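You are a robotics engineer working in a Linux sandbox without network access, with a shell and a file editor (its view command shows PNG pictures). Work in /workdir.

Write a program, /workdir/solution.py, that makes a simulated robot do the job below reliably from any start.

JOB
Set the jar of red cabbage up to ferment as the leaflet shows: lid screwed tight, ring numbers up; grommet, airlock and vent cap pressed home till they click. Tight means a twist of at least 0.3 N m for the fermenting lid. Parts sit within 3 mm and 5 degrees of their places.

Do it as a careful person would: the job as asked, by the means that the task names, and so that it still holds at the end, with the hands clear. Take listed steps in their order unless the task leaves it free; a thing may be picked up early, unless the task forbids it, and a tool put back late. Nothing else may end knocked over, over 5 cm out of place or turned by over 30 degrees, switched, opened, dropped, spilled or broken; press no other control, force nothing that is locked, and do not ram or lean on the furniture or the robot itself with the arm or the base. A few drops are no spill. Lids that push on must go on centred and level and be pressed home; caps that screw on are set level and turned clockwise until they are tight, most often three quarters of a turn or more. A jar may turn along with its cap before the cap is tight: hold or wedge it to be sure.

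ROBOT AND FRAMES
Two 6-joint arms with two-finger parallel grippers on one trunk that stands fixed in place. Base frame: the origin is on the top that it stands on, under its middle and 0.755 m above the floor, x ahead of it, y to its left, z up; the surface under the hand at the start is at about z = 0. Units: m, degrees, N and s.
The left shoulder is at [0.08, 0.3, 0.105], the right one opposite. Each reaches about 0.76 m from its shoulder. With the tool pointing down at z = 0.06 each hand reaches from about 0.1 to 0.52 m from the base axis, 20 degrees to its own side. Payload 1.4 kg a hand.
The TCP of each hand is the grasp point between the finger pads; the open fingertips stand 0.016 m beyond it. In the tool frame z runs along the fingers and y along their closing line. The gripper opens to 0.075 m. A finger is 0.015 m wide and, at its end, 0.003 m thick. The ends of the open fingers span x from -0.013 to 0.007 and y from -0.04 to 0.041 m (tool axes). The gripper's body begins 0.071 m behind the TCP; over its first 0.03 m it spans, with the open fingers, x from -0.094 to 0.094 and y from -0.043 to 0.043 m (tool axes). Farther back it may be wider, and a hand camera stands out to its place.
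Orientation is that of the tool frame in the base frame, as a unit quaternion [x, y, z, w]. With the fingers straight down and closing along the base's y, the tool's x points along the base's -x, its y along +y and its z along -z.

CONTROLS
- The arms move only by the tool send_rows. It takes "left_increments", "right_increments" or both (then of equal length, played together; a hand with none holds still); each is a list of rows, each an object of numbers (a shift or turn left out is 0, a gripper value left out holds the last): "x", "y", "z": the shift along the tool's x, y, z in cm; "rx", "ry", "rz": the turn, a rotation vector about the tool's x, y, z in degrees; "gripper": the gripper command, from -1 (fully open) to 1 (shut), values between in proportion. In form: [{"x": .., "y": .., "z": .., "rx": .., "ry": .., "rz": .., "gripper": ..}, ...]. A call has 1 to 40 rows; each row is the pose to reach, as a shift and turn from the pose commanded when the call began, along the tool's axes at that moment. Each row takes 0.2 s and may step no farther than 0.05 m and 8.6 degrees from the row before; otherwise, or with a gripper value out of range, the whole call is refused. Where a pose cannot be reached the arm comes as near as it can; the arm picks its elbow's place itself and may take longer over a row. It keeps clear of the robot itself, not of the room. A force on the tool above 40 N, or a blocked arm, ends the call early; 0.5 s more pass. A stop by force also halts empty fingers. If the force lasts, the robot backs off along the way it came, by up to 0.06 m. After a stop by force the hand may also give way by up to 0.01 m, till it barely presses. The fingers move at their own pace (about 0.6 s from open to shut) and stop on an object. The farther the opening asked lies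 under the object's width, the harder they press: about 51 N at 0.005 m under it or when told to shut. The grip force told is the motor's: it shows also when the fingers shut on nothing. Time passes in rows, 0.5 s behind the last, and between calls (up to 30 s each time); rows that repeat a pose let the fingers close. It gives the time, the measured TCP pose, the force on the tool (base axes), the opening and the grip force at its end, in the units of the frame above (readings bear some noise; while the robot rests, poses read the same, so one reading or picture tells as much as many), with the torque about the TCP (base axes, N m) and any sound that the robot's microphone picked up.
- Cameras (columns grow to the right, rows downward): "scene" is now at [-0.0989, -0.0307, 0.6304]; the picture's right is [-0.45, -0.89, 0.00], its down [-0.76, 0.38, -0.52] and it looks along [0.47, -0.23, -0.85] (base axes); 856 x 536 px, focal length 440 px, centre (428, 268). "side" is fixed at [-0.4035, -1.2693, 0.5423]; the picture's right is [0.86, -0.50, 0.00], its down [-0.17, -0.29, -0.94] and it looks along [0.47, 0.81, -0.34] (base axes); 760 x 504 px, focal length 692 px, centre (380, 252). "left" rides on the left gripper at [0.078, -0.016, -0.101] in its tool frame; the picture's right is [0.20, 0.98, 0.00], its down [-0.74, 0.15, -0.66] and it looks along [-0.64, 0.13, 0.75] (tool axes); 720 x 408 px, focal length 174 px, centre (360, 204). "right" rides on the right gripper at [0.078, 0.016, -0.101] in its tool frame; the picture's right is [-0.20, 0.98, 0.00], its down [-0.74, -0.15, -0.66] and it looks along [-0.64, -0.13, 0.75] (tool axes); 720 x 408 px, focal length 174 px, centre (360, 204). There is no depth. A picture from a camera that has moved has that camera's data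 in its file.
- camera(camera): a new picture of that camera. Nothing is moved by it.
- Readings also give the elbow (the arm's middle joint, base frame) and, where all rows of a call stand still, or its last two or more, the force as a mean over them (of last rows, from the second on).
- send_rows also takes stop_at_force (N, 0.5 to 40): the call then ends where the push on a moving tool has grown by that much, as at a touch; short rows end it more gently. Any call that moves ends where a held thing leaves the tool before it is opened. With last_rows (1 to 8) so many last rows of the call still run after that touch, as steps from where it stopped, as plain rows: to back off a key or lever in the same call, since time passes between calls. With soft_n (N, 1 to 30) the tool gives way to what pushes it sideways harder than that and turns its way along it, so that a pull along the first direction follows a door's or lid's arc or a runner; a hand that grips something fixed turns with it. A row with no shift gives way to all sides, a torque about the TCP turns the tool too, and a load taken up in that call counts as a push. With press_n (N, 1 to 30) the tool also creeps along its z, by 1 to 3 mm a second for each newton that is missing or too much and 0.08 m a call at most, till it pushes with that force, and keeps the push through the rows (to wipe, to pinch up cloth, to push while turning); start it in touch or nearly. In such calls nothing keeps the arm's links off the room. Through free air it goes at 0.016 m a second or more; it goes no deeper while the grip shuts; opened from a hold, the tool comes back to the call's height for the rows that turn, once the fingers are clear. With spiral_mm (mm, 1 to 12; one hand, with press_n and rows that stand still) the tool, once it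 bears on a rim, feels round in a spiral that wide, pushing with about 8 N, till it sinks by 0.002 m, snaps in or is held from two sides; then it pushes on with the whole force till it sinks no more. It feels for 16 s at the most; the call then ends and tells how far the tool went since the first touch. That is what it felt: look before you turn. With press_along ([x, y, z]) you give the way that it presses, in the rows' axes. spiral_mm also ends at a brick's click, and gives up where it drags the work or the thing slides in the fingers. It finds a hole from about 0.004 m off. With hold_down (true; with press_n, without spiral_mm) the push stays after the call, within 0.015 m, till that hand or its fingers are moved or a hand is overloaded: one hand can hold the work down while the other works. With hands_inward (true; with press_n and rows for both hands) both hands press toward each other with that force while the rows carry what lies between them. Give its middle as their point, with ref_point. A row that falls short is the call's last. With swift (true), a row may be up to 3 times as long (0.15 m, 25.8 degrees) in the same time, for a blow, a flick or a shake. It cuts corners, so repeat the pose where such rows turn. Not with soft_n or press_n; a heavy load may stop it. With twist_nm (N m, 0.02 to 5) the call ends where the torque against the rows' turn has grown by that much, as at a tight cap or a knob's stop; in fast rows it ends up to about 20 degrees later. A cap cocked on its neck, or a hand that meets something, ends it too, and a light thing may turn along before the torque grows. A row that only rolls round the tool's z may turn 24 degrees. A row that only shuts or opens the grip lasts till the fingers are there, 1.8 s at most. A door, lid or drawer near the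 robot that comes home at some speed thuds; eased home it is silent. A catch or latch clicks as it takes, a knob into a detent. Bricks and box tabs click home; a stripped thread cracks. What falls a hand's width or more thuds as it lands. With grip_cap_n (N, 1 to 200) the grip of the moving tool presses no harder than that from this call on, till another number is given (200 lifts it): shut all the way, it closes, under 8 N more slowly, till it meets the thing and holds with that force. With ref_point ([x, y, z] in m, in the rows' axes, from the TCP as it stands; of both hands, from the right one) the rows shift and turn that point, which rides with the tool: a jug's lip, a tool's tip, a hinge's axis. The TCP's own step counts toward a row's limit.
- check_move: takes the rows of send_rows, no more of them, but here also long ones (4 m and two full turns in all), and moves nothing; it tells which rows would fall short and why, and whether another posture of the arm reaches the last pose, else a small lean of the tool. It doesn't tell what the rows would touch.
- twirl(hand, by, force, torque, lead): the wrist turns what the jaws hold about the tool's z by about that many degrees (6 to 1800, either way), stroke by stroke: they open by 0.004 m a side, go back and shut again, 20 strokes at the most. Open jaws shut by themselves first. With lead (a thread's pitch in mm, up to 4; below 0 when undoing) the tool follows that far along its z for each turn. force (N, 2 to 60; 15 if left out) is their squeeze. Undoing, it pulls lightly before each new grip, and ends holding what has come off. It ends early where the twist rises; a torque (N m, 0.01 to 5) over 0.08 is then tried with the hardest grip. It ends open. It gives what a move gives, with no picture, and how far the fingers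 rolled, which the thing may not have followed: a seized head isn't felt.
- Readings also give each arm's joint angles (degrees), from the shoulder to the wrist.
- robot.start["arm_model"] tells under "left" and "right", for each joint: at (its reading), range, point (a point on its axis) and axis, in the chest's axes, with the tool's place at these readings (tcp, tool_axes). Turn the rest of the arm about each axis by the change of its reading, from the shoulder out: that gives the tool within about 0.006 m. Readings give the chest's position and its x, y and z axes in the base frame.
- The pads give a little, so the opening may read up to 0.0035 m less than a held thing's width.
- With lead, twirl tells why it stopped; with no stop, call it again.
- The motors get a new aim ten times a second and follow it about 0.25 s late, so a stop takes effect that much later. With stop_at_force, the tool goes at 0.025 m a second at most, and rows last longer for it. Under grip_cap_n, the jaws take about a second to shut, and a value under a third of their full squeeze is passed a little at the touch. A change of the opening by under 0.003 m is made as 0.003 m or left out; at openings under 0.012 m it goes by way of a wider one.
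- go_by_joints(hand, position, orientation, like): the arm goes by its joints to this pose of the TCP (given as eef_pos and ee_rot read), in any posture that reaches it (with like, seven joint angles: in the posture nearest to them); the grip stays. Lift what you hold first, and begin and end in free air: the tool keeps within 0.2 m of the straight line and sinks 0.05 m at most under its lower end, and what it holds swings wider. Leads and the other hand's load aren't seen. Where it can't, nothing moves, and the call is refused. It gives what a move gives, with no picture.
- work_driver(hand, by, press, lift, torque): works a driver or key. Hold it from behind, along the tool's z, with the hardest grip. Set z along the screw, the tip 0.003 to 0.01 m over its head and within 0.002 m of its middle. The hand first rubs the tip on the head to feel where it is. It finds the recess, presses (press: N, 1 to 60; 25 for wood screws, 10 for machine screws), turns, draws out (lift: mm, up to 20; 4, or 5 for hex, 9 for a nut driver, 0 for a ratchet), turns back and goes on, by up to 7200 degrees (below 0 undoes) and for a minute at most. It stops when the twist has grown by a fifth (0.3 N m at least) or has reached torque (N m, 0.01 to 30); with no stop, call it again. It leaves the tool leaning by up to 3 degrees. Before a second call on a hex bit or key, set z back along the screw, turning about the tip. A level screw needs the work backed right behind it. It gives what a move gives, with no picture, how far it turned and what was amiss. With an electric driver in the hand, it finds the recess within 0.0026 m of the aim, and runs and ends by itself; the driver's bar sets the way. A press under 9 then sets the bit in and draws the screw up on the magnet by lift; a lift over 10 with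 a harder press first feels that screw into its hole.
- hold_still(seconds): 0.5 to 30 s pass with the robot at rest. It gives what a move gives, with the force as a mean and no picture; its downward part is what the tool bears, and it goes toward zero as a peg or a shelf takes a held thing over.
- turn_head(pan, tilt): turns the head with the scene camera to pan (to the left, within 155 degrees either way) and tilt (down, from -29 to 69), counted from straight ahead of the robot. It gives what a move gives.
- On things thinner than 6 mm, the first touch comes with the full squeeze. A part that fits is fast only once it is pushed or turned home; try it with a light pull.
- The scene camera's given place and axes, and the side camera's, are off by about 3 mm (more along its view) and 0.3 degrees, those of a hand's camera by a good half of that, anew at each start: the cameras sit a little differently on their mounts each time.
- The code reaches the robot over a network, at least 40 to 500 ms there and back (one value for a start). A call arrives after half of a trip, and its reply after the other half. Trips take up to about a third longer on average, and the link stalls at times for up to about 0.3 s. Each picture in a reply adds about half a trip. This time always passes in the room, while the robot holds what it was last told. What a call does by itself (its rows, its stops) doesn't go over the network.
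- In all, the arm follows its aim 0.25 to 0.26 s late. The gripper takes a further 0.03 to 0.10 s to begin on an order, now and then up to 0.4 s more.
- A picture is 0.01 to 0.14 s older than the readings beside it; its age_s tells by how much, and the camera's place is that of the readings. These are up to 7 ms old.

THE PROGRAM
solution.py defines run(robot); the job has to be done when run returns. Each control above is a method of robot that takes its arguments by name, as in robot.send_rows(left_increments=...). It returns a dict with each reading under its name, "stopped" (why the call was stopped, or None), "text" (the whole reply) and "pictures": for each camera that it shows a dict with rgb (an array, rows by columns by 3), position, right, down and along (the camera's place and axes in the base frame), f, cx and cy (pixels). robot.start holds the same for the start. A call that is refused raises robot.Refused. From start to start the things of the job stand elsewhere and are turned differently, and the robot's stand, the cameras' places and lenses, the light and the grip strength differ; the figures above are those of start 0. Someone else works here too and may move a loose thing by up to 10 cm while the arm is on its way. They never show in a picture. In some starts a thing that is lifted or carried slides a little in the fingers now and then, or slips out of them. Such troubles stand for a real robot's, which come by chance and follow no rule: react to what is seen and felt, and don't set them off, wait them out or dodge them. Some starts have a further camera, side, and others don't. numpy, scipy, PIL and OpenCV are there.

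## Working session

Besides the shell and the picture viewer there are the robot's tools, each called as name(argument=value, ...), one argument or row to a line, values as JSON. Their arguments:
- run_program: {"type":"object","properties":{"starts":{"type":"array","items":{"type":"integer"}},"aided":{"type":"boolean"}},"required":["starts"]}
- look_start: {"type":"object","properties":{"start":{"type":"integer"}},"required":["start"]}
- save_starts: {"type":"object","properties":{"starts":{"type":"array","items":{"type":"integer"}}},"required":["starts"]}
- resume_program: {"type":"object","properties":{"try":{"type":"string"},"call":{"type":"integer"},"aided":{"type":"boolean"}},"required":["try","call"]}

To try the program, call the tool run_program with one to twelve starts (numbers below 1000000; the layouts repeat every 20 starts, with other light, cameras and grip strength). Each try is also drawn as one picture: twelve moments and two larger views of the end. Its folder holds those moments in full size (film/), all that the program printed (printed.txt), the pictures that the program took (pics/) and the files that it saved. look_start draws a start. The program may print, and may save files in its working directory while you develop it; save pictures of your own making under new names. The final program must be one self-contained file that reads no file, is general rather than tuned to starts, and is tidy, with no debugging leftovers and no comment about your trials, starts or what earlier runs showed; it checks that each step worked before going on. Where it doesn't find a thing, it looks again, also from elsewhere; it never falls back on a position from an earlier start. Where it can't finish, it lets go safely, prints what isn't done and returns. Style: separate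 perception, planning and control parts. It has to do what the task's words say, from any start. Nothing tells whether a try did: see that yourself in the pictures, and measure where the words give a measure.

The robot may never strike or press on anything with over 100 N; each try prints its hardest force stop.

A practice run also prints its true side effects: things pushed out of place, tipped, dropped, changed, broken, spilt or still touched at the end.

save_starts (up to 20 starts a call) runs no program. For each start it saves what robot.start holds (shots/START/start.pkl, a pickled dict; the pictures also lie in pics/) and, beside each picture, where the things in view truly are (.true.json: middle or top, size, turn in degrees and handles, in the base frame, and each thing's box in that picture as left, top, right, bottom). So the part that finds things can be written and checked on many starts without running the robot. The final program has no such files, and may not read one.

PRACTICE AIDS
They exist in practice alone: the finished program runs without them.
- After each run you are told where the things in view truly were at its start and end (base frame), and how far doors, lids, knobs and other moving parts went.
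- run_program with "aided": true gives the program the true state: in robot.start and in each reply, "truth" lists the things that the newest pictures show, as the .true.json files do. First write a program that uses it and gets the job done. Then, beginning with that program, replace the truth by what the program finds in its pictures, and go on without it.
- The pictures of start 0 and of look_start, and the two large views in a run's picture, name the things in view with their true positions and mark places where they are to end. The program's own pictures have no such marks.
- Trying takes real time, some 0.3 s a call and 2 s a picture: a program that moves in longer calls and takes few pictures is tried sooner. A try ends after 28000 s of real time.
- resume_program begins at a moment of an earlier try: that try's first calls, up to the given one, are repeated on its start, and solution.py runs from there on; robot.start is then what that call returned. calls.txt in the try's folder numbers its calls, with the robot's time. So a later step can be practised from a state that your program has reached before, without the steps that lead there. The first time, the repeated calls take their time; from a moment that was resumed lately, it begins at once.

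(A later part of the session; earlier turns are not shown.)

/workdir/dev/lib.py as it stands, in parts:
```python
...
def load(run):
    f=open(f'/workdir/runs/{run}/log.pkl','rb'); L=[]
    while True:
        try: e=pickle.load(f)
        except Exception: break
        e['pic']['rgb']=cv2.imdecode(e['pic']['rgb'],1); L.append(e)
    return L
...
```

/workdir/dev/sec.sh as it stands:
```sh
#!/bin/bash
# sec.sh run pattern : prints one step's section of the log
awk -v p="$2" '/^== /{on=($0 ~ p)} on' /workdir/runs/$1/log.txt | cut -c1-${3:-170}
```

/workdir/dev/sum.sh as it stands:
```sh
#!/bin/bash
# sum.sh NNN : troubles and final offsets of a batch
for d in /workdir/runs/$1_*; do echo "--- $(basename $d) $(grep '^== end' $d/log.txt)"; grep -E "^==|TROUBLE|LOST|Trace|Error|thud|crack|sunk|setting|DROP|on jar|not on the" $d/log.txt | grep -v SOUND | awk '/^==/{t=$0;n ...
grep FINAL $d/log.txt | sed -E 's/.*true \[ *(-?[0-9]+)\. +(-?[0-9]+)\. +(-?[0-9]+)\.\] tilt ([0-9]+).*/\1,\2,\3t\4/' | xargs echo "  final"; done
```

run_program(
  starts=[152,153,154,155,156,157,158,159,172,176,166,167],
  aided=true,
)

```text
start 152: the program ran to its end; ended at 1008 s after 474 calls; force stops 0; side effects: none; picture: runs/040_start152/film.png
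truly, at the start (base frame, m): press plate middle [0.197, 0.197, 0.033], turned 156.0 degrees; stoneware weight middle [0.418, 0.204, 0.028], turned 61.0 degrees; day counter ring middle [0.213, -0.152, 0.017], turned -95.0 degrees; airlock float middle [0.155, -0.031, 0.01], turned -73.0 degrees; fermenting lid middle [0.253, 0.336, 0.037], turned 95.0 degrees; grommet middle [0.164, 0.077, 0.009], turned 10.0 degrees; airlock middle [0.394, -0.089, 0.028], turned -17.0 degrees; vent cap middle [0.37, -0.172, 0.018], turned 103.0 degrees; jar of red cabbage middle [0.3, 0.13, 0.075], turned -90.0 degrees; fermenting board middle [0.3, 0.13, 0.019], turned -90.0 degrees; serving turntable middle [0.632, -0.371, 0.022], turned to -0.0 degrees (shut 0.0, open 360.0); salt shaker middle [0.593, -0.474, 0.06], turned -98.0 degrees; leaflet middle [0.665, 0.2, 0.133], turned -90.0 degrees; pepper shaker middle [0.644, -0.48, 0.06], turned -98.0 degrees; candlestick middle [0.648, 0.489, 0.07], turned -83.0 degrees; dinner candle middle [0.648, 0.49, 0.238], turned 102.0 degrees
truly, at the end (base frame, m): press plate middle [0.301, 0.129, 0.113], turned 103.0 degrees; stoneware weight middle [0.301, 0.13, 0.111], turned 44.0 degrees; day counter ring middle [0.3, 0.13, 0.164], turned -51.0 degrees; airlock float middle [0.301, 0.13, 0.212], turned 129.0 degrees; fermenting lid middle [0.3, 0.13, 0.146], turned -33.0 degrees; grommet middle [0.301, 0.13, 0.171], turned 1.0 degrees; airlock middle [0.301, 0.13, 0.203], turned -108.0 degrees; vent cap middle [0.301, 0.13, 0.239], turned 131.0 degrees; jar of red cabbage middle [0.3, 0.13, 0.075], turned -94.0 degrees; fermenting board middle [0.3, 0.13, 0.019], turned -90.0 degrees; salt shaker middle [0.593, -0.474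, 0.06], turned -98.0 degrees; dinner candle middle [0.648, 0.49, 0.238], turned 102.0 degrees; serving turntable middle [0.632, -0.371, 0.022], turned to -0.0 degrees (shut 0.0, open 360.0); pepper shaker middle [0.644, -0.48, 0.06], turned -98.0 degrees; candlestick middle [0.648, 0.489, 0.07], turned -83.0 degrees
truly, parts that move: serving turntable turns from 0 (shut) to 360 (open) degrees: -0 at the start, -0 to -0 on the way, -0 at the end

start 153: the program ran to its end; ended at 702 s after 414 calls; force stops 0; side effects: none; picture: runs/040_start153/film.png
truly, at the start (base frame, m): press plate middle [0.184, 0.167, 0.033], turned 11.0 degrees; stoneware weight middle [0.411, 0.105, 0.028], turned 88.0 degrees; day counter ring middle [0.424, -0.322, 0.016], turned 41.0 degrees; airlock float middle [0.321, -0.319, 0.026], turned 51.0 degrees; fermenting lid middle [0.221, 0.063, 0.037], turned -10.0 degrees; grommet middle [0.371, -0.244, 0.021], turned 129.0 degrees; airlock middle [0.444, -0.258, 0.019], turned -90.0 degrees; vent cap middle [0.341, -0.386, 0.015], turned -32.0 degrees; jar of red cabbage middle [0.3, -0.07, 0.075], turned -90.0 degrees; candlestick middle [0.65, 0.319, 0.07], turned -125.0 degrees; dinner candle middle [0.65, 0.32, 0.238], turned 60.0 degrees; fermenting board middle [0.3, -0.07, 0.019], turned -90.0 degrees; candlestick middle [0.638, 0.48, 0.07], turned -96.0 degrees; dinner candle middle [0.638, 0.481, 0.238], turned 89.0 degrees; leaflet middle [0.665, 0.0, 0.133], turned -90.0 degrees; serving turntable middle [0.644, -0.623, 0.022], turned to -0.0 degrees (shut 0.0, open 360.0)
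truly, at the end (base frame, m): press plate middle [0.301, -0.071, 0.113], turned -23.0 degrees; stoneware weight middle [0.3, -0.07, 0.111], turned 60.0 degrees; day counter ring middle [0.301, -0.07, 0.164], turned 54.0 degrees; airlock float middle [0.301, -0.07, 0.212], turned 114.0 degrees; fermenting lid middle [0.3, -0.07, 0.146], turned -157.0 degrees; grommet middle [0.3, -0.07, 0.171], turned 148.0 degrees; airlock middle [0.3, -0.07, 0.203], turned -90.0 degrees; vent cap middle [0.3, -0.07, 0.239], turned 76.0 degrees; jar of red cabbage middle [0.3, -0.07, 0.075], turned -94.0 degrees; dinner candle middle [0.638, 0.481, 0.238], turned 89.0 degrees; fermenting board middle [0.3, -0.07, 0.019], turned -90.0 degrees; dinner candle middle [0.65, 0.32, 0.238], turned 60.0 degrees; candlestick middle [0.638, 0.48, 0.07], turned -96.0 degrees; candlestick middle [0.65, 0.319, 0.07], turned -125.0 degrees
truly, parts that move: serving turntable turns from 0 (shut) to 360 (open) degrees: -0 at the start, -0 to -0 on the way, -0 at the end

start 154: the program ran to its end; ended at 711 s after 429 calls; force stops 0; side effects: none; picture: runs/040_start154/film.png
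truly, at the start (base frame, m): press plate middle [0.245, 0.265, 0.033], turned -90.0 degrees; stoneware weight middle [0.351, 0.36, 0.028], turned 96.0 degrees; day counter ring middle [0.403, 0.112, 0.017], turned 91.0 degrees; airlock float middle [0.307, -0.026, 0.026], turned -169.0 degrees; fermenting lid middle [0.212, 0.367, 0.037], turned 11.0 degrees; grommet middle [0.325, -0.075, 0.021], turned -123.0 degrees; airlock middle [0.262, -0.151, 0.028], turned -4.0 degrees; vent cap middle [0.182, -0.094, 0.018], turned 52.0 degrees; jar of red cabbage middle [0.3, 0.13, 0.075], turned -90.0 degrees; fermenting board middle [0.3, 0.13, 0.019], turned -90.0 degrees; leaflet middle [0.665, 0.2, 0.133], turned -90.0 degrees; serving turntable middle [0.668, -0.46, 0.022], turned to -0.0 degrees (shut 0.0, open 360.0); candlestick middle [0.677, 0.504, 0.07], turned -86.0 degrees; dinner candle middle [0.677, 0.506, 0.238], turned 98.0 degrees; salt shaker middle [0.649, -0.568, 0.06], turned -87.0 degrees; pepper shaker middle [0.7, -0.565, 0.06], turned -87.0 degrees
truly, at the end (base frame, m): press plate middle [0.301, 0.13, 0.113], turned -117.0 degrees; stoneware weight middle [0.301, 0.131, 0.111], turned 47.0 degrees; day counter ring middle [0.3, 0.13, 0.164], turned 83.0 degrees; airlock float middle [0.3, 0.13, 0.212], turned -179.0 degrees; fermenting lid middle [0.3, 0.13, 0.146], turned -123.0 degrees; grommet middle [0.3, 0.13, 0.171], turned -108.0 degrees; airlock middle [0.3, 0.13, 0.203], turned 157.0 degrees; vent cap middle [0.3, 0.13, 0.239], turned 130.0 degrees; jar of red cabbage middle [0.3, 0.13, 0.075], turned -92.0 degrees; fermenting board middle [0.3, 0.13, 0.019], turned -90.0 degrees; dinner candle middle [0.677, 0.506, 0.238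], turned 98.0 degrees
truly, parts that move: serving turntable turns from 0 (shut) to 360 (open) degrees: -0 at the start, -0 to -0 on the way, -0 at the end

start 155: the program ran to its end; ended at 961 s after 526 calls; force stops 0; side effects: none; picture: runs/040_start155/film.png
truly, at the start (base frame, m): press plate middle [0.182, 0.165, 0.033], turned -31.0 degrees; stoneware weight middle [0.388, 0.041, 0.028], turned 89.0 degrees; day counter ring middle [0.402, -0.117, 0.017], turned -9.0 degrees; airlock float middle [0.359, -0.294, 0.026], turned 113.0 degrees; fermenting lid middle [0.308, 0.234, 0.037], turned -66.0 degrees; grommet middle [0.365, -0.244, 0.021], turned -7.0 degrees; airlock middle [0.257, -0.219, 0.028], turned 175.0 degrees; vent cap middle [0.265, -0.404, 0.006], turned 62.0 degrees; jar of red cabbage middle [0.3, -0.07, 0.075], turned -90.0 degrees; candlestick middle [0.642, 0.295, 0.07], turned -63.0 degrees; dinner candle middle [0.641, 0.296, 0.238], turned 121.0 degrees; fermenting board middle [0.3, -0.07, 0.019], turned -90.0 degrees; candlestick middle [0.645, 0.461, 0.07], turned -93.0 degrees; dinner candle middle [0.645, 0.462, 0.238], turned 91.0 degrees; serving turntable middle [0.638, -0.537, 0.022], turned to -0.0 degrees (shut 0.0, open 360.0); leaflet middle [0.665, 0.0, 0.133], turned -90.0 degrees
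truly, at the end (base frame, m): press plate middle [0.3, -0.068, 0.113], turned -59.0 degrees; stoneware weight middle [0.3, -0.068, 0.111], turned 66.0 degrees; day counter ring middle [0.299, -0.07, 0.164], turned -38.0 degrees; airlock float middle [0.301, -0.068, 0.212], turned 159.0 degrees; fermenting lid middle [0.3, -0.069, 0.146], turned 119.0 degrees; grommet middle [0.3, -0.069, 0.171], turned -18.0 degrees; airlock middle [0.3, -0.069, 0.203], turned -152.0 degrees; vent cap middle [0.3, -0.069, 0.239], turned -168.0 degrees; jar of red cabbage middle [0.3, -0.069, 0.075], turned -91.0 degrees; fermenting board middle [0.3, -0.07, 0.019], turned -90.0 degrees; dinner candle middle [0.645, 0.462, 0.238], turned 91.0 degrees; dinner candle middle [0.641, 0.296, 0.238], turned 121.0 degrees; candlestick middle [0.645, 0.461, 0.07], turned -93.0 degrees; candlestick middle [0.642, 0.295, 0.07], turned -63.0 degrees; serving turntable middle [0.638, -0.537, 0.022], turned to -0.0 degrees (shut 0.0, open 360.0)
truly, parts that move: serving turntable turns from 0 (shut) to 360 (open) degrees: -0 at the start, -0 to -0 on the way, -0 at the end

start 156: the program ran to its end; ended at 880 s after 432 calls; force stops 0; side effects: none; picture: runs/040_start156/film.png
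truly, at the start (base frame, m): press plate middle [0.285, -0.083, 0.033], turned 24.0 degrees; stoneware weight middle [0.4, 0.153, 0.028], turned -164.0 degrees; day counter ring middle [0.411, -0.143, 0.017], turned -176.0 degrees; airlock float middle [0.161, -0.218, 0.01], turned -55.0 degrees; fermenting lid middle [0.28, 0.314, 0.037], turned -140.0 degrees; grommet middle [0.44, -0.012, 0.009], turned -77.0 degrees; airlock middle [0.376, -0.264, 0.028], turned -48.0 degrees; vent cap middle [0.303, -0.18, 0.018], turned 179.0 degrees; serving turntable middle [0.568, -0.433, 0.022], turned to -0.0 degrees (shut 0.0, open 360.0); jar of red cabbage middle [0.3, 0.03, 0.075], turned -90.0 degrees; salt shaker middle [0.558, -0.542, 0.06], turned -82.0 degrees; fermenting board middle [0.3, 0.03, 0.019], turned -90.0 degrees; candlestick middle [0.65, 0.455, 0.07], turned -105.0 degrees; dinner candle middle [0.65, 0.457, 0.238], turned 79.0 degrees; pepper shaker middle [0.609, -0.535, 0.06], turned -82.0 degrees; leaflet middle [0.665, 0.1, 0.133], turned -90.0 degrees
truly, at the end (base frame, m): press plate middle [0.3, 0.031, 0.113], turned 8.0 degrees; stoneware weight middle [0.3, 0.03, 0.111], turned 173.0 degrees; day counter ring middle [0.3, 0.03, 0.165], turned -137.0 degrees; airlock float middle [0.301, 0.03, 0.212], turned 126.0 degrees; fermenting lid middle [0.3, 0.03, 0.146], turned 49.0 degrees; grommet middle [0.3, 0.03, 0.171], turned -54.0 degrees; airlock middle [0.3, 0.03, 0.203], turned -107.0 degrees; vent cap middle [0.3, 0.03, 0.24], turned 174.0 degrees; serving turntable middle [0.568, -0.433, 0.022], turned to -0.0 degrees (shut 0.0, open 360.0); salt shaker middle [0.558, -0.542, 0.06], turned -82.0 degrees; dinner candle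 middle [0.65, 0.457, 0.238], turned 79.0 degrees; jar of red cabbage middle [0.3, 0.03, 0.075], turned -93.0 degrees; pepper shaker middle [0.609, -0.535, 0.06], turned -82.0 degrees; fermenting board middle [0.3, 0.03, 0.019], turned -90.0 degrees; dinner candle middle [0.638, 0.586, 0.238], turned 91.0 degrees; candlestick middle [0.65, 0.455, 0.07], turned -105.0 degrees
truly, parts that move: serving turntable turns from 0 (shut) to 360 (open) degrees: -0 at the start, -0 to -0 on the way, -0 at the end

start 157: the program ran to its end; ended at 800 s after 498 calls; force stops 0; side effects: none; picture: runs/040_start157/film.png
truly, at the start (base frame, m): press plate middle [0.194, 0.181, 0.033], turned 12.0 degrees; stoneware weight middle [0.427, 0.179, 0.026], turned 158.0 degrees; day counter ring middle [0.275, -0.18, 0.017], turned 48.0 degrees; airlock float middle [0.363, -0.118, 0.026], turned 180.0 degrees; fermenting lid middle [0.306, 0.284, 0.037], turned 113.0 degrees; grommet middle [0.254, -0.31, 0.021], turned -100.0 degrees; airlock middle [0.443, -0.11, 0.02], turned -79.0 degrees; vent cap middle [0.181, -0.137, 0.018], turned 113.0 degrees; candlestick middle [0.658, 0.373, 0.07], turned -80.0 degrees; dinner candle middle [0.657, 0.374, 0.238], turned 104.0 degrees; jar of red cabbage middle [0.3, -0.02, 0.075], turned -90.0 degrees; fermenting board middle [0.3, -0.02, 0.019], turned -90.0 degrees; leaflet middle [0.665, 0.05, 0.133], turned -90.0 degrees; candlestick middle [0.656, 0.533, 0.07], turned -93.0 degrees; dinner candle middle [0.656, 0.534, 0.238], turned 92.0 degrees; serving turntable middle [0.671, -0.519, 0.022], turned to -0.0 degrees (shut 0.0, open 360.0)
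truly, at the end (base frame, m): press plate middle [0.299, -0.019, 0.113], turned -13.0 degrees; stoneware weight middle [0.299, -0.018, 0.111], turned 110.0 degrees; day counter ring middle [0.299, -0.02, 0.164], turned 65.0 degrees; airlock float middle [0.3, -0.018, 0.212], turned 160.0 degrees; fermenting lid middle [0.299, -0.02, 0.146], turned -69.0 degrees; grommet middle [0.299, -0.02, 0.171], turned -8.0 degrees; airlock middle [0.299, -0.02, 0.203], turned -89.0 degrees; vent cap middle [0.299, -0.02, 0.239], turned 129.0 degrees; dinner candle middle [0.657, 0.374, 0.238], turned 104.0 degrees; dinner candle middle [0.656, 0.534, 0.238], turned 92.0 degrees; jar of red cabbage middle [0.299, -0.02, 0.075], turned -92.0 degrees; candlestick middle [0.658, 0.373, 0.07], turned -80.0 degrees; fermenting board middle [0.3, -0.02, 0.019], turned -90.0 degrees
truly, parts that move: serving turntable turns from 0 (shut) to 360 (open) degrees: -0 at the start, -0 to -0 on the way, -0 at the end

start 158: the program ran to its end; ended at 1485 s after 566 calls; force stops 0; side effects: none; picture: runs/040_start158/film.png
truly, at the start (base frame, m): press plate middle [0.31, -0.122, 0.033], turned -71.0 degrees; stoneware weight middle [0.413, 0.109, 0.028], turned -107.0 degrees; day counter ring middle [0.21, -0.064, 0.017], turned 6.0 degrees; airlock float middle [0.208, 0.027, 0.026], turned -161.0 degrees; fermenting lid middle [0.234, 0.324, 0.037], turned 35.0 degrees; grommet middle [0.196, -0.165, 0.021], turned -115.0 degrees; airlock middle [0.409, -0.263, 0.028], turned -79.0 degrees; vent cap middle [0.424, -0.161, 0.016], turned -171.0 degrees; candlestick middle [0.641, 0.401, 0.07], turned -62.0 degrees; jar of red cabbage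 middle [0.3, 0.03, 0.075], turned -90.0 degrees; fermenting board middle [0.3, 0.03, 0.019], turned -90.0 degrees; leaflet middle [0.665, 0.1, 0.133], turned -90.0 degrees; serving turntable middle [0.67, -0.513, 0.022], turned to -0.0 degrees (shut 0.0, open 360.0); salt shaker middle [0.646, -0.621, 0.06], turned -89.0 degrees; candlestick middle [0.689, 0.573, 0.07], turned -85.0 degrees; dinner candle middle [0.689, 0.575, 0.238], turned 99.0 degrees
truly, at the end (base frame, m): press plate middle [0.3, 0.032, 0.113], turned -53.0 degrees; stoneware weight middle [0.3, 0.031, 0.111], turned -131.0 degrees; day counter ring middle [0.3, 0.031, 0.164], turned 10.0 degrees; airlock float middle [0.208, 0.027, 0.026], turned -161.0 degrees; fermenting lid middle [0.3, 0.03, 0.146], turned 161.0 degrees; grommet middle [0.3, 0.03, 0.171], turned -117.0 degrees; airlock middle [0.651, -0.357, 0.016], turned 149.0 degrees; vent cap middle [0.425, -0.161, 0.015], turned -171.0 degrees; dinner candle middle [0.64, 0.402, 0.238], turned 123.0 degrees; jar of red cabbage middle [0.3, 0.03, 0.075], turned -93.0 degrees; candlestick middle [0.641, 0.401, 0.07], turned -62.0 degrees; fermenting board middle [0.3, 0.03, 0.019], turned -90.0 degrees
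truly, parts that move: serving turntable turns from 0 (shut) to 360 (open) degrees: -0 at the start, -0 to -0 on the way, -0 at the end
Not done: airlock, airlock float, vent cap (the airlock is nowhere to be seen)

start 159: the program ran to its end; ended at 802 s after 475 calls; force stops 0; side effects: none; picture: runs/040_start159/film.png
truly, at the start (base frame, m): press plate middle [0.138, 0.196, 0.033], turned -178.0 degrees; stoneware weight middle [0.269, 0.087, 0.028], turned -64.0 degrees; day counter ring middle [0.351, -0.123, 0.017], turned 90.0 degrees; airlock float middle [0.383, -0.058, 0.014], turned 93.0 degrees; fermenting lid middle [0.25, 0.225, 0.037], turned -90.0 degrees; grommet middle [0.159, -0.256, 0.021], turned 77.0 degrees; airlock middle [0.343, -0.304, 0.028], turned -14.0 degrees; vent cap middle [0.224, -0.343, 0.013], turned -175.0 degrees; candlestick middle [0.631, 0.366, 0.07], turned -107.0 degrees; dinner candle middle [0.631, 0.367, 0.238], turned 78.0 degrees; jar of red cabbage middle [0.25, -0.02, 0.075], turned -90.0 degrees; leaflet middle [0.615, 0.05, 0.133], turned -90.0 degrees; serving turntable middle [0.591, -0.541, 0.022], turned to -0.0 degrees (shut 0.0, open 360.0); fermenting board middle [0.25, -0.02, 0.019], turned -90.0 degrees; candlestick middle [0.655, 0.513, 0.07], turned -88.0 degrees; dinner candle middle [0.654, 0.515, 0.238], turned 96.0 degrees
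truly, at the end (base frame, m): press plate middle [0.249, -0.019, 0.113], turned 104.0 degrees; stoneware weight middle [0.249, -0.019, 0.111], turned -34.0 degrees; day counter ring middle [0.25, -0.02, 0.165], turned 99.0 degrees; airlock float middle [0.25, -0.02, 0.212], turned 72.0 degrees; fermenting lid middle [0.25, -0.02, 0.146], turned 151.0 degrees; grommet middle [0.25, -0.02, 0.171], turned 65.0 degrees; airlock middle [0.25, -0.02, 0.203], turned 165.0 degrees; vent cap middle [0.25, -0.02, 0.239], turned -18.0 degrees; dinner candle middle [0.631, 0.367, 0.238], turned 78.0 degrees; serving turntable middle [0.591, -0.541, 0.022], turned to -0.0 degrees (shut 0.0, open 360.0); jar of red cabbage middle [0.25, -0.02, 0.075], turned -93.0 degrees; dinner candle middle [0.654, 0.515, 0.238], turned 96.0 degrees; candlestick middle [0.631, 0.366, 0.07], turned -107.0 degrees; salt shaker middle [0.569, -0.649, 0.06], turned -89.0 degrees; fermenting board middle [0.25, -0.02, 0.019], turned -90.0 degrees
truly, parts that move: serving turntable turns from 0 (shut) to 360 (open) degrees: -0 at the start, -0 to -0 on the way, -0 at the end

start 172: the program ran to its end; ended at 859 s after 441 calls; force stops 0; side effects: none; picture: runs/040_start172/film.png
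truly, at the start (base frame, m): press plate middle [0.197, 0.197, 0.033], turned 156.0 degrees; stoneware weight middle [0.418, 0.204, 0.028], turned 61.0 degrees; day counter ring middle [0.213, -0.152, 0.017], turned -95.0 degrees; airlock float middle [0.155, -0.031, 0.01], turned -73.0 degrees; fermenting lid middle [0.253, 0.336, 0.037], turned 95.0 degrees; grommet middle [0.164, 0.077, 0.009], turned 10.0 degrees; airlock middle [0.394, -0.089, 0.028], turned -17.0 degrees; vent cap middle [0.37, -0.172, 0.018], turned 103.0 degrees; jar of red cabbage middle [0.3, 0.13, 0.075], turned -90.0 degrees; fermenting board middle [0.3, 0.13, 0.019], turned -90.0 degrees; serving turntable middle [0.632, -0.371, 0.022], turned to -0.0 degrees (shut 0.0, open 360.0); salt shaker middle [0.593, -0.474, 0.06], turned -98.0 degrees; leaflet middle [0.665, 0.2, 0.133], turned -90.0 degrees; pepper shaker middle [0.644, -0.48, 0.06], turned -98.0 degrees; candlestick middle [0.648, 0.489, 0.07], turned -83.0 degrees; dinner candle middle [0.648, 0.49, 0.238], turned 102.0 degrees
truly, at the end (base frame, m): press plate middle [0.299, 0.131, 0.113], turned 166.0 degrees; stoneware weight middle [0.3, 0.13, 0.111], turned 47.0 degrees; day counter ring middle [0.3, 0.13, 0.164], turned -65.0 degrees; airlock float middle [0.3, 0.131, 0.212], turned 126.0 degrees; fermenting lid middle [0.3, 0.13, 0.146], turned -45.0 degrees; grommet middle [0.3, 0.13, 0.171], turned 1.0 degrees; airlock middle [0.3, 0.13, 0.203], turned -160.0 degrees; vent cap middle [0.3, 0.13, 0.239], turned 130.0 degrees; jar of red cabbage middle [0.3, 0.13, 0.075], turned -95.0 degrees; fermenting board middle [0.3, 0.13, 0.019], turned -90.0 degrees; salt shaker middle [0.593, -0.474, 0.06],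 turned -98.0 degrees; dinner candle middle [0.648, 0.49, 0.238], turned 102.0 degrees; serving turntable middle [0.632, -0.371, 0.022], turned to -0.0 degrees (shut 0.0, open 360.0); pepper shaker middle [0.644, -0.48, 0.06], turned -98.0 degrees; candlestick middle [0.648, 0.489, 0.07], turned -83.0 degrees
truly, parts that move: serving turntable turns from 0 (shut) to 360 (open) degrees: -0 at the start, -0 to -0 on the way, -0 at the end

start 176: the program ran to its end; ended at 911 s after 477 calls; force stops 0; side effects: none; picture: runs/040_start176/film.png
truly, at the start (base frame, m): press plate middle [0.285, -0.083, 0.033], turned 24.0 degrees; stoneware weight middle [0.4, 0.153, 0.028], turned -164.0 degrees; day counter ring middle [0.411, -0.143, 0.017], turned -176.0 degrees; airlock float middle [0.161, -0.218, 0.01], turned -55.0 degrees; fermenting lid middle [0.28, 0.314, 0.037], turned -140.0 degrees; grommet middle [0.44, -0.012, 0.009], turned -77.0 degrees; airlock middle [0.376, -0.264, 0.028], turned -48.0 degrees; vent cap middle [0.303, -0.18, 0.018], turned 179.0 degrees; serving turntable middle [0.568, -0.433, 0.022], turned to -0.0 degrees (shut 0.0, open 360.0); jar of red cabbage middle [0.3, 0.03, 0.075], turned -90.0 degrees; salt shaker middle [0.558, -0.542, 0.06], turned -82.0 degrees; fermenting board middle [0.3, 0.03, 0.019], turned -90.0 degrees; candlestick middle [0.65, 0.455, 0.07], turned -105.0 degrees; dinner candle middle [0.65, 0.457, 0.238], turned 79.0 degrees; pepper shaker middle [0.609, -0.535, 0.06], turned -82.0 degrees; leaflet middle [0.665, 0.1, 0.133], turned -90.0 degrees
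truly, at the end (base frame, m): press plate middle [0.3, 0.031, 0.113], turned 8.0 degrees; stoneware weight middle [0.3, 0.03, 0.111], turned 168.0 degrees; day counter ring middle [0.299, 0.03, 0.164], turned -140.0 degrees; airlock float middle [0.3, 0.03, 0.212], turned 119.0 degrees; fermenting lid middle [0.3, 0.03, 0.146], turned 44.0 degrees; grommet middle [0.3, 0.03, 0.171], turned -53.0 degrees; airlock middle [0.3, 0.03, 0.203], turned -109.0 degrees; vent cap middle [0.3, 0.03, 0.239], turned -156.0 degrees; serving turntable middle [0.568, -0.433, 0.022], turned to -0.0 degrees (shut 0.0, open 360.0); salt shaker middle [0.558, -0.542, 0.06], turned -82.0 degrees; dinner candle middle [0.65, 0.457, 0.238], turned 79.0 degrees; jar of red cabbage middle [0.3, 0.03, 0.075], turned -92.0 degrees; pepper shaker middle [0.609, -0.535, 0.06], turned -82.0 degrees; fermenting board middle [0.3, 0.03, 0.019], turned -90.0 degrees; dinner candle middle [0.638, 0.586, 0.238], turned 91.0 degrees; candlestick middle [0.65, 0.455, 0.07], turned -105.0 degrees
truly, parts that move: serving turntable turns from 0 (shut) to 360 (open) degrees: -0 at the start, -0 to -0 on the way, -0 at the end

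start 166: the program ran to its end; ended at 710 s after 440 calls; force stops 0; side effects: none; picture: runs/040_start166/film.png
truly, at the start (base frame, m): press plate middle [0.133, 0.166, 0.033], turned 6.0 degrees; stoneware weight middle [0.39, 0.106, 0.023], turned 62.0 degrees; day counter ring middle [0.159, -0.265, 0.017], turned -23.0 degrees; airlock float middle [0.225, -0.231, 0.026], turned 130.0 degrees; fermenting lid middle [0.263, 0.305, 0.034], turned 54.0 degrees; grommet middle [0.384, -0.107, 0.011], turned 106.0 degrees; airlock middle [0.253, -0.124, 0.028], turned 120.0 degrees; vent cap middle [0.323, -0.283, 0.018], turned -134.0 degrees; candlestick middle [0.617, 0.379, 0.07], turned -106.0 degrees; dinner candle middle [0.617, 0.38, 0.238], turned 78.0 degrees; jar of red cabbage middle [0.25, -0.02, 0.075], turned -90.0 degrees; leaflet middle [0.615, 0.05, 0.133], turned -90.0 degrees; fermenting board middle [0.25, -0.02, 0.019], turned -90.0 degrees; candlestick middle [0.629, 0.519, 0.07], turned -103.0 degrees; dinner candle middle [0.629, 0.52, 0.238], turned 81.0 degrees; serving turntable middle [0.585, -0.609, 0.022], turned to -0.0 degrees (shut 0.0, open 360.0)
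truly, at the end (base frame, m): press plate middle [0.25, -0.019, 0.113], turned -59.0 degrees; stoneware weight middle [0.25, -0.02, 0.111], turned 7.0 degrees; day counter ring middle [0.249, -0.019, 0.164], turned -104.0 degrees; airlock float middle [0.25, -0.02, 0.212], turned 128.0 degrees; fermenting lid middle [0.25, -0.02, 0.146], turned 172.0 degrees; grommet middle [0.25, -0.02, 0.171], turned 108.0 degrees; airlock middle [0.25, -0.02, 0.203], turned -119.0 degrees; vent cap middle [0.25, -0.02, 0.239], turned -95.0 degrees; dinner candle middle [0.617, 0.38, 0.238], turned 78.0 degrees; dinner candle middle [0.629, 0.52, 0.238], turned 81.0 degrees; candlestick middle [0.617, 0.379, 0.07], turned -106.0 degrees; jar of red cabbage middle [0.25, -0.02, 0.075], turned -95.0 degrees; candlestick middle [0.629, 0.519, 0.07], turned -103.0 degrees; serving turntable middle [0.585, -0.609, 0.022], turned to -0.0 degrees (shut 0.0, open 360.0); fermenting board middle [0.25, -0.02, 0.019], turned -90.0 degrees
truly, parts that move: serving turntable turns from 0 (shut) to 360 (open) degrees: -0 at the start, -0 to -0 on the way, -0 at the end

start 167: the program ran to its end; ended at 854 s after 482 calls; force stops 0; side effects: none; picture: runs/040_start167/film.png
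truly, at the start (base frame, m): press plate middle [0.245, 0.065, 0.033], turned -90.0 degrees; stoneware weight middle [0.429, -0.016, 0.025], turned -123.0 degrees; day counter ring middle [0.171, -0.194, 0.014], turned 113.0 degrees; airlock float middle [0.312, -0.266, 0.026], turned -111.0 degrees; fermenting lid middle [0.233, 0.179, 0.037], turned -66.0 degrees; grommet middle [0.186, -0.127, 0.021], turned 5.0 degrees; airlock middle [0.483, -0.216, 0.016], turned -20.0 degrees; vent cap middle [0.395, -0.104, 0.018], turned -15.0 degrees; jar of red cabbage middle [0.3, -0.07, 0.075], turned -90.0 degrees; dinner candle middle [0.649, 0.305, 0.238], turned 66.0 degrees; candlestick middle [0.649, 0.304, 0.07], turned -118.0 degrees; fermenting board middle [0.3, -0.07, 0.019], turned -90.0 degrees; serving turntable middle [0.65, -0.512, 0.022], turned to -0.0 degrees (shut 0.0, open 360.0); dinner candle middle [0.7, 0.489, 0.238], turned 98.0 degrees; candlestick middle [0.701, 0.488, 0.07], turned -86.0 degrees; leaflet middle [0.665, 0.0, 0.133], turned -90.0 degrees
truly, at the end (base frame, m): press plate middle [0.3, -0.069, 0.113], turned -110.0 degrees; stoneware weight middle [0.299, -0.07, 0.111], turned -148.0 degrees; day counter ring middle [0.3, -0.07, 0.164], turned 34.0 degrees; airlock float middle [0.301, -0.07, 0.212], turned -76.0 degrees; fermenting lid middle [0.3, -0.07, 0.146], turned 138.0 degrees; grommet middle [0.3, -0.07, 0.171], turned 17.0 degrees; airlock middle [0.3, -0.07, 0.203], turned 18.0 degrees; vent cap middle [0.3, -0.07, 0.239], turned -90.0 degrees; jar of red cabbage middle [0.3, -0.07, 0.075], turned -95.0 degrees; fermenting board middle [0.3, -0.07, 0.019], turned -90.0 degrees; dinner candle middle [0.649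, 0.305, 0.238], turned 66.0 degrees; candlestick middle [0.649, 0.304, 0.07], turned -118.0 degrees
truly, parts that move: serving turntable turns from 0 (shut) to 360 (open) degrees: -0 at the start, -0 to -0 on the way, -0 at the end
```

```bash
cd /workdir; dev/sum.sh 040 170; dev/sec.sh 040_start158 "airlock t" 200 | head -90
```

```text
--- 040_start152 == end t=1006 cpu 94 calls 474
 [== airlock float t=731 resume at 353 cpu 71]
    sunk float 0.079 [-0. -0.  0.]
  final 1,-1,113t0 1,0,111t0 0,0,146t0 0,0,164t0 1,0,171t0 1,0,203t0 1,0,212t0 1,0,239t0
--- 040_start153 == end t=702 cpu 81 calls 414
 [== airlock float t=545 resume at 325 cpu 65]
    sunk float 0.063 [-0.   0.4  0. ]
  final 1,-1,113t0 0,0,111t0 0,0,146t0 1,0,164t0 0,0,171t0 0,0,203t0 1,0,212t0 0,0,239t0
--- 040_start154 == end t=711 cpu 90 calls 429
 [== day counter ring t=291 resume at 184 cpu 43]
  setting down at [ -70. -130.   17.] [0. 0. 1.] cost 5.2975104812487315
 [== airlock float t=563 resume at 341 cpu 74]
    sunk float 0.084 [0.4  0.4  0.75]
  final 1,0,113t0 1,1,111t0 0,0,146t0 0,0,164t0 0,0,171t0 0,0,203t0 0,0,212t0 0,0,239t0
--- 040_start155 == end t=960 cpu 91 calls 526
 [== stoneware weight t=125 resume at 61 cpu 26]
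TROUBLE the stoneware weight is not in its place true [  1.   1. 111.] tilt 0 
 [== grommet t=541 resume at 318 cpu 54]
TROUBLE the grommet cannot be put in as it is held true [  5.   3. 208.] tilt 0 
  setting down at [-40.  200.   20.5] [-0.  0.  1.] cost 5.011022232510472
 [== airlock float t=783 resume at 436 cpu 76]
    sunk float 0.077 [1.2 1.2 0. ]
  final 0,2,113t0 0,2,111t0 0,1,146t0 -1,0,164t0 0,1,171t0 0,1,203t0 1,2,212t0 0,1,239t0
--- 040_start156 == end t=879 cpu 91 calls 432
 [== airlock float t=621 resume at 319 cpu 59]
  setting down at [ 40.  200.   21.8] [1. 0. 0.] cost 5.63950500987865
    sunk float 0.096 [ 0.4 -0.   0. ]
  final 0,1,113t0 0,0,111t0 0,0,146t0 0,0,165t0 0,0,171t0 0,0,203t0 1,0,212t0 0,0,240t0
--- 040_start157 == end t=800 cpu 95 calls 498
 [== stoneware weight t=112 resume at 61 cpu 30]
TROUBLE the stoneware weight is not in its place true [ -2.  -3. 111.] tilt 0 
 [== airlock t=534 resume at 332 cpu 65]
TROUBLE stopped in row 4 (right hand): the arm was blocked true [ -1.   0. 209.] tilt 0 
 [== airlock float t=641 resume at 395 cpu 77]
    sunk float 0.065 [0.4 1.2 0. ]
  final -1,1,113t0 -1,2,111t0 -1,0,146t0 -1,0,164t0 -1,0,171t0 -1,0,203t0 0,2,212t0 -1,0,239t0
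--- 040_start158 == end t=1478 cpu 293 calls 566
 [== airlock t=562 resume at 269 cpu 63]
TROUBLE no hand can take the airlock true [ 351. -387.   16.] tilt 90 
TROUBLE no hand can take the airlock true [ 351. -387.   16.] tilt 90 
TROUBLE no hand can take the airlock true [ 351. -387.   16.] tilt 90 
TROUBLE the airlock is nowhere to be seen true [ 351. -387.   16.] tilt 90 
TROUBLE no hand can take the airlock true [ 351. -387.   16.] tilt 90 
TROUBLE no hand can take the airlock true [ 351. -387.   16.] tilt 90 
TROUBLE the airlock is nowhere to be seen true [ 351. -387.   16.] tilt 90 
  final 0,2,113t0 0,1,111t0 0,0,146t0 0,1,164t0 0,0,171t0 351,-387,16t90 -92,-3,26t0 125,-191,15t34
--- 040_start159 == end t=802 cpu 101 calls 475
 [== grommet t=393 resume at 258 cpu 51]
  setting down at [ 60.  140.   20.5] [ 0. -0.  1.] cost 5.009710603093664
 [== airlock float t=644 resume at 383 cpu 85]
    sunk float 0.058 [-0.  -0.4  0. ]
  final -1,1,113t0 -1,1,111t0 0,0,146t0 0,0,165t0 0,0,171t0 0,0,203t0 0,0,212t0 0,0,239t0
--- 040_start166 == end t=710 cpu 85 calls 440
 [== day counter ring t=298 resume at 193 cpu 41]
  setting down at [-60. 140.  17.] [0. 0. 1.] cost 7.1038456650167605
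 [== airlock float t=560 resume at 343 cpu 70]
    sunk float 0.088 [ 0.4 -0.   0. ]
  final 0,1,113t0 0,0,111t0 0,0,146t0 -1,1,164t0 0,0,171t0 0,0,203t0 0,0,212t0 0,0,239t0
--- 040_start167 == end t=854 cpu 107 calls 482
 [== day counter ring t=318 resume at 201 cpu 45]
TROUBLE right hand out of reach, approached as far as the arm can true [-130. -124.   14.] tilt 21 
TROUBLE right hand out of reach, approached as far as the arm can true [-130. -124.   14.] tilt 21 
TROUBLE right hand out of reach, approached as far as the arm can true [-130. -124.   14.] tilt 21 
TROUBLE right hand out of reach, approached as far as the arm can true [-130. -124.   14.] tilt 21 
TROUBLE right hand out of reach, approached as far as the arm can true [-130. -124.   14.] tilt 21 
  setting down at [-60. 140.  17.] [-0.  0.  1.] cost 5.334253779419814
 [== airlock float t=679 resume at 388 cpu 87]
    sunk float 0.084 [0.4 0.4 0. ]
  final 0,1,113t0 -1,0,111t0 0,0,146t0 0,0,164t0 0,0,171t0 0,0,203t0 1,0,212t0 0,0,239t0
--- 040_start172 == end t=858 cpu 90 calls 441
 [== airlock float t=618 resume at 329 cpu 67]
    sunk float 0.090 [0.4 1.6 0. ]
  final -1,1,113t0 0,0,111t0 0,0,146t0 0,0,164t0 0,0,171t0 0,0,203t0 0,1,212t0 0,0,239t0
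--- 040_start176 == end t=911 cpu 103 calls 477
 [== airlock float t=616 resume at 337 cpu 69]
  setting down at [ 40.  200.   21.8] [1. 0. 0.] cost 5.690196532081888
    sunk float 0.100 [-0.4 -1.6  0. ]
  final 0,1,113t0 0,0,111t0 0,0,146t0 -1,0,164t0 0,0,171t0 0,0,203t0 0,0,212t0 0,0,239t0
== airlock t=562 resume at 269 cpu 63
grasp direct right lean 85 width 30 cost 2.5
  gone 91 true [ 351. -387.   16.] tilt 90
spot airlock airlock q0.40 (m0.52 s0.48 sh0.6) at [-262.2 -269.4   15. ] tilt 90.0 | true [ 351. -387.   16.] tilt 90
closer 3 airlock q0.22 (m0.12 s0.30 sh2.2) at [-264.5 -264.8   14.9] tilt 90.1 | true [ 351. -387.   16.] tilt 90 False
spot airlock None
spot airlock airlock q0.59 (m0.39 s0.73 sh1.0) at [ 277.9 -100.    15. ] tilt 89.8 | true [ 351. -387.   16.] tilt 90
TROUBLE no hand can take the airlock true [ 351. -387.   16.] tilt 90 
spot airlock airlock q0.57 (m0.48 s0.62 sh1.3) at [281.6  87.6  14.9] tilt 89.7 | true [ 351. -387.   16.] tilt 90
closer 3 airlock q0.57 (m0.50 s0.62 sh1.0) at [278.4  86.3  14.9] tilt 90.0 | true [ 351. -387.   16.] tilt 90 False
TROUBLE no hand can take the airlock true [ 351. -387.   16.] tilt 90 
spot airlock airlock q0.60 (m0.46 s0.68 sh1.4) at [279.7 -54.4  14.9] tilt 89.8 | true [ 351. -387.   16.] tilt 90
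closer 3 airlock q0.46 (m0.37 s0.52 sh1.6) at [281.6 -48.4  14.9] tilt 89.8 | true [ 351. -387.   16.] tilt 90 False
spot airlock airlock q0.37 (m0.30 s0.41 sh1.0) at [-281.3  -64.4   15. ] tilt 90.1 | true [ 351. -387.   16.] tilt 90
spot airlock airlock q0.55 (m0.46 s0.61 sh1.3) at [280.1  48.5  15. ] tilt 89.8 | true [ 351. -387.   16.] tilt 90
TROUBLE no hand can take the airlock true [ 351. -387.   16.] tilt 90 
spot airlock airlock q0.47 (m0.38 s0.79 sh0.5) at [285.6 240.4  15. ] tilt 90.0 | true [ 351. -387.   16.] tilt 90
  pic 151 left fit 0.00
  pic 153 right fit 0.00
  pic 157 right fit 0.00
spot airlock None
TROUBLE the airlock is nowhere to be seen true [ 351. -387.   16.] tilt 90 
spot airlock airlock q0.56 (m0.47 s0.62 sh1.1) at [276.2  79.6  15.1] tilt 89.6 | true [ 351. -387.   16.] tilt 90
closer 3 airlock q0.45 (m0.47 s0.63 sh0.6) at [280.9  58.3  14.9] tilt 90.0 | true [ 351. -387.   16.] tilt 90 False
spot airlock airlock q0.31 (m0.41 s0.36 sh0.6) at [-260.4 -265.1   15. ] tilt 90.0 | true [ 351. -387.   16.] tilt 90
spot airlock airlock q0.45 (m0.32 s0.55 sh1.6) at [276.8 -46.4  14.9] tilt 89.8 | true [ 351. -387.   16.] tilt 90
  pic 185 left fit 0.00
  pic 187 right fit 0.00
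  pic 191 right fit 0.00
spot airlock airlock q0.57 (m0.49 s0.62 sh1.3) at [276.8 -30.4  15.1] tilt 89.8 | true [ 351. -387.   16.] tilt 90
TROUBLE no hand can take the airlock true [ 351. -387.   16.] tilt 90 
spot airlock airlock q0.45 (m0.32 s0.54 sh1.5) at [277.8 -54.2  15. ] tilt 89.9 | true [ 351. -387.   16.] tilt 90
  pic 207 left fit 0.00
  pic 209 right fit 0.00
  pic 213 right fit 0.00
spot airlock airlock q0.58 (m0.49 s0.65 sh1.2) at [276.8 -48.8  15. ] tilt 90.0 | true [ 351. -387.   16.] tilt 90
closer 3 airlock q0.62 (m0.58 s0.65 sh1.7) at [276.9 -41.3  15. ] tilt 89.6 | true [ 351. -387.   16.] tilt 90 False
TROUBLE no hand can take the airlock true [ 351. -387.   16.] tilt 90 
spot airlock None
  pic 232 left fit 0.00
  pic 234 right fit 0.00
  pic 238 right fit 0.00
spot airlock None
TROUBLE the airlock is nowhere to be seen true [ 351. -387.   16.] tilt 90 
```

View /workdir/runs/040_start158/film.png

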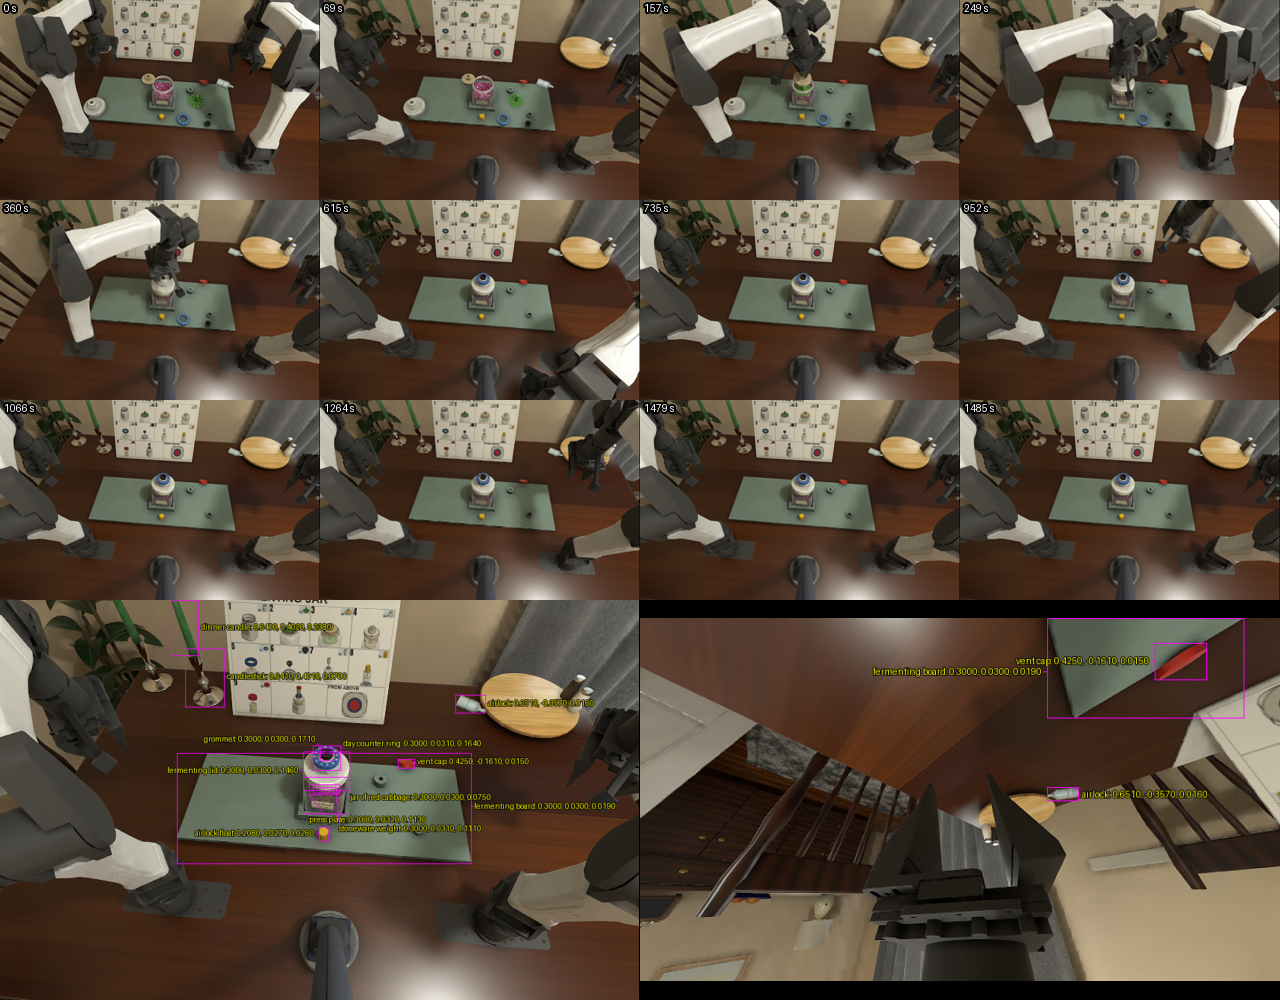

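```bash
cd /workdir; export OMP_NUM_THREADS=1; cat > dev/t86.py <<'E'
"""trace of one part's true place with the hands' places: t86.py RUN part"""
import sys,pickle,numpy as np
np.set_printoptions(suppress=True,precision=0,linewidth=200)
def recs(run):
    f=open(f'/workdir/runs/{run}/log.pkl','rb')
    while True:
        try: yield pickle.load(f)
        except EOFError: return
last=None
for n,r in enumerate(recs(sys.argv[1])):
    t=r['truth'].get(sys.argv[2]); 
    if not t: continue
    key=tuple(np.round(np.array(t['centre'])*1000))
    if key!=last or len(sys.argv)>3 and int(sys.argv[3])<=n<=int(sys.argv[4]):
        L=r['last']; print(n,r['tag'],r['cam'],'t=%.0f'%L['clock'],'at',t['at'],key,t['yaw'],t['tilt'],'L',np.array(L['left_eef_pos'])*1000,'R',np.array(L['right_eef_pos'])*1000)
    last=key
E
python3 dev/t86.py 040_start158 airlock; head -60 runs/040_start158/log.txt | cut -c1-190
```

```text
0 survey scene t=0 at 0 (np.float64(409.0), np.float64(-263.0), np.float64(28.0)) -79.0 90 L [396. 295. 121.] R [ 397. -296.  124.]
15 press plate right t=94 at 32 (np.float64(651.0), np.float64(-357.0), np.float64(16.0)) 149.0 90 L [293. 164. 106.] R [298.  30. 207.]
spot press plate plate q0.90 (m0.95 s0.87 sh3.6) at [  11.1 -151.8   33. ] tilt 0.3 | true [  10. -152.   33.] tilt 0
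spot day counter ring ring q0.85 (m0.80 s0.88 sh3.0) at [-88.9 -94.9  17. ] tilt 0.3 | true [-90. -94.  17.] tilt 0
spot vent cap cap q0.86 (m0.79 s0.91 sh3.8) at [ 124.1 -190.6   15.5] tilt 33.9 | true [ 124. -191.   16.] tilt 36
spot airlock float float q0.93 (m0.89 s0.95 sh3.0) at [-91.3  -3.4  25.9] tilt 0.8 | true [-92.  -3.  26.] tilt 0
spot stoneware weight weight q0.61 (m0.49 s0.69 sh3.3) at [113.3  79.6  27.1] tilt 1.2 | true [113.  79.  28.] tilt 0
spot fermenting lid lid q0.91 (m0.95 s0.89 sh2.5) at [-65.6 294.   35.8] tilt 0.5 | true [-66. 294.  37.] tilt 0
spot airlock airlock q0.89 (m0.88 s0.91 sh4.0) at [ 108.9 -291.9   28.2] tilt 89.4 | true [ 109. -293.   28.] tilt 90
spot grommet grommet q0.87 (m0.84 s0.90 sh2.4) at [-103.4 -195.3   20.4] tilt 0.3 | true [-104. -195.   21.] tilt 0
== press plate t=42 resume at 18 cpu 25
grasp direct right lean 22 width 12 cost 1.3
  look c23 pics [12, 11, 9] plate q0.88 (m0.95 s0.83 sh2.8) at [  10.9 -151.5   33. ] tilt 0.4 | true [  10. -152.   33.] tilt 0
  look c25 pics [13, 12] plate q0.89 (m0.94 s0.86 sh2.0) at [  10.7 -151.8   33.1] tilt 0.2 | true [  10. -152.   33.] tilt 0
  at grasp [ 0.01 -0.33 -0.61  0.02  0.25 -0.  ]
  look c27 pics [14, 13, 12] plate q0.88 (m0.90 s0.87 sh2.9) at [  10.9 -151.7   33.1] tilt 0.2 | true [  10. -152.   33.] tilt 0
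  at grasp [ 0.28 -0.56 -0.71  0.05  0.34  0.06]
  closed 11.5 force 28.2
  watcher left
    merits [1.57 1.58 1.56]
  measure c33 pics [15, 16] plate q0.74 (m0.64 s0.81 sh1.6) at [  1.5  -1.  185.2] tilt 0.7 | true [  2.  -1. 184.] tilt 0 moved [ 0.1  -1.88  1.39 -0.73 -0.51]
       jar s0.85 sh1.6 cam [0.1 0.2 0.6]
  offset [ 1.71 -1.1  29.28] entry 2.2 tilt 0.7
  poised [-0.74  0.54  0.38  0.1  -0.04]
    merits [1.53 1.55 1.54]
  measure c36 pics [17, 18] plate q0.72 (m0.65 s0.77 sh1.6) at [  0.1   0.2 160.1] tilt 0.8 | true [  0.   0. 159.] tilt 1 moved [ 0.21  0.18 -0.65 -0.86  0.55]
       jar s0.83 sh1.3 cam [ 0.3  0.2 -0. ]
  offset [-0.   -0.06  4.22] entry 2.2 tilt 0.8
  poised [ 0.    0.08  0.38  0.21 -0.06]
  lowered None [-1.55 -2.67 -9.43] [-0.2, 1.4, 0.2]
    merits [1.45 1.46 1.35]
  measure c39 pics [19, 20] plate q0.62 (m0.41 s0.76 sh1.5) at [ -2.   -0.9 146.1] tilt 1.3 | true [ -2.  -1. 145.] tilt 1 moved [ 0.35  0.67 -0.1  -0.44  0.12]
       jar s0.84 sh1.8 cam [ 0.1 -0.2  0.3]
  offset [-2.35 -1.19 -9.84] entry 2.2 tilt 1.3
    merits [1.17 1.18 1.17]
  measure c42 pics [21, 22] plate q0.37 (m0.18 s0.50 sh1.5) at [ -0.6  -0.5 114.8] tilt 0.6 | true [ -1.   0. 114.] tilt 1 moved [ 0.31 -0.2   0.02 -0.06 -0.01]
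       jar s0.81 sh1.6 cam [ 0.1  0.5 -0.2]
  offset [ -0.78  -0.65 -41.05] entry 2.2 tilt 0.6
  poised [-0.27  0.1   0.34  0.04 -0.09]
    merits [1.1  1.09 1.11]
  measure c48 pics [23, 24] plate q0.36 (m0.17 s0.49 sh1.5) at [  0.3   0.1 114.9] tilt 0.3 | true [  0.   0. 113.] tilt 1 moved [ 0.24 -0.35  0.47 -0.04  0.  ]
       jar s0.74 sh1.6 cam [-0.3  0.6 -0.4]
  offset [  0.33   0.17 -40.97] entry 2.2 tilt 0.3
    merits [1.31 1.31 1.3 ]
    merits [1.31 1.29 1.32]
  inspect c53 pics [25, 26] plate q0.48 (m0.31 s0.59 sh1.9) at [  0.1   0.4 113.8] tilt 0.2 | true [  0.   0. 113.] tilt 0
       jar s0.84 sh1.9 cam [0.1 0.2 0.4]
  ended [0.05 0.38 0.45] tilt 0.2 fast True
== stoneware weight t=122 resume at 51 cpu 31
grasp direct left lean 22 width 26 cost 2.8
  look c57 pics [27, 11, 1] weight q0.58 (m0.45 s0.66 sh2.9) at [113.3  79.1  27.7] tilt 1.0 | true [113.  79.  28.] tilt 0
  look c59 pics [28, 27] weight q0.73 (m0.58 s0.83 sh2.0) at [113.1  79.3  27.5] tilt 0.8 | true [113.  79.  28.] tilt 0
  at grasp [-0.31 -0.6  -1.44  0.44  0.11 -0.06]
  look c61 pics [29, 28, 27] weight q0.66 (m0.52 s0.74 sh2.9) at [113.9  79.3  26.8] tilt 0.6 | true [113.  79.  28.] tilt 0
  at grasp [ 1.16 -0.32  0.03  0.36  0.31 -0.1 ]
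  closed 25.2 force 49.7
  watcher right
    merits [1.4  1.39 1.36]
  measure c68 pics [30, 31] weight q0.72 (m0.51 s0.86 sh1.3) at [ -0.3   2.8 176.9] tilt 1.2 | true [ -1.   3. 177.] tilt 1 moved [-3.    0.74 -0.05  0.41  0.81]
       jar s0.73 sh1.6 plate s0.67 sh1.7[  0.5   0.5 113.7] cam [ 0.1 -0.1 -0.3]
  offset [-0.85  2.62 68.99] entry 42.0 tilt 1.2
    merits [1.43 1.44 1.44]
```

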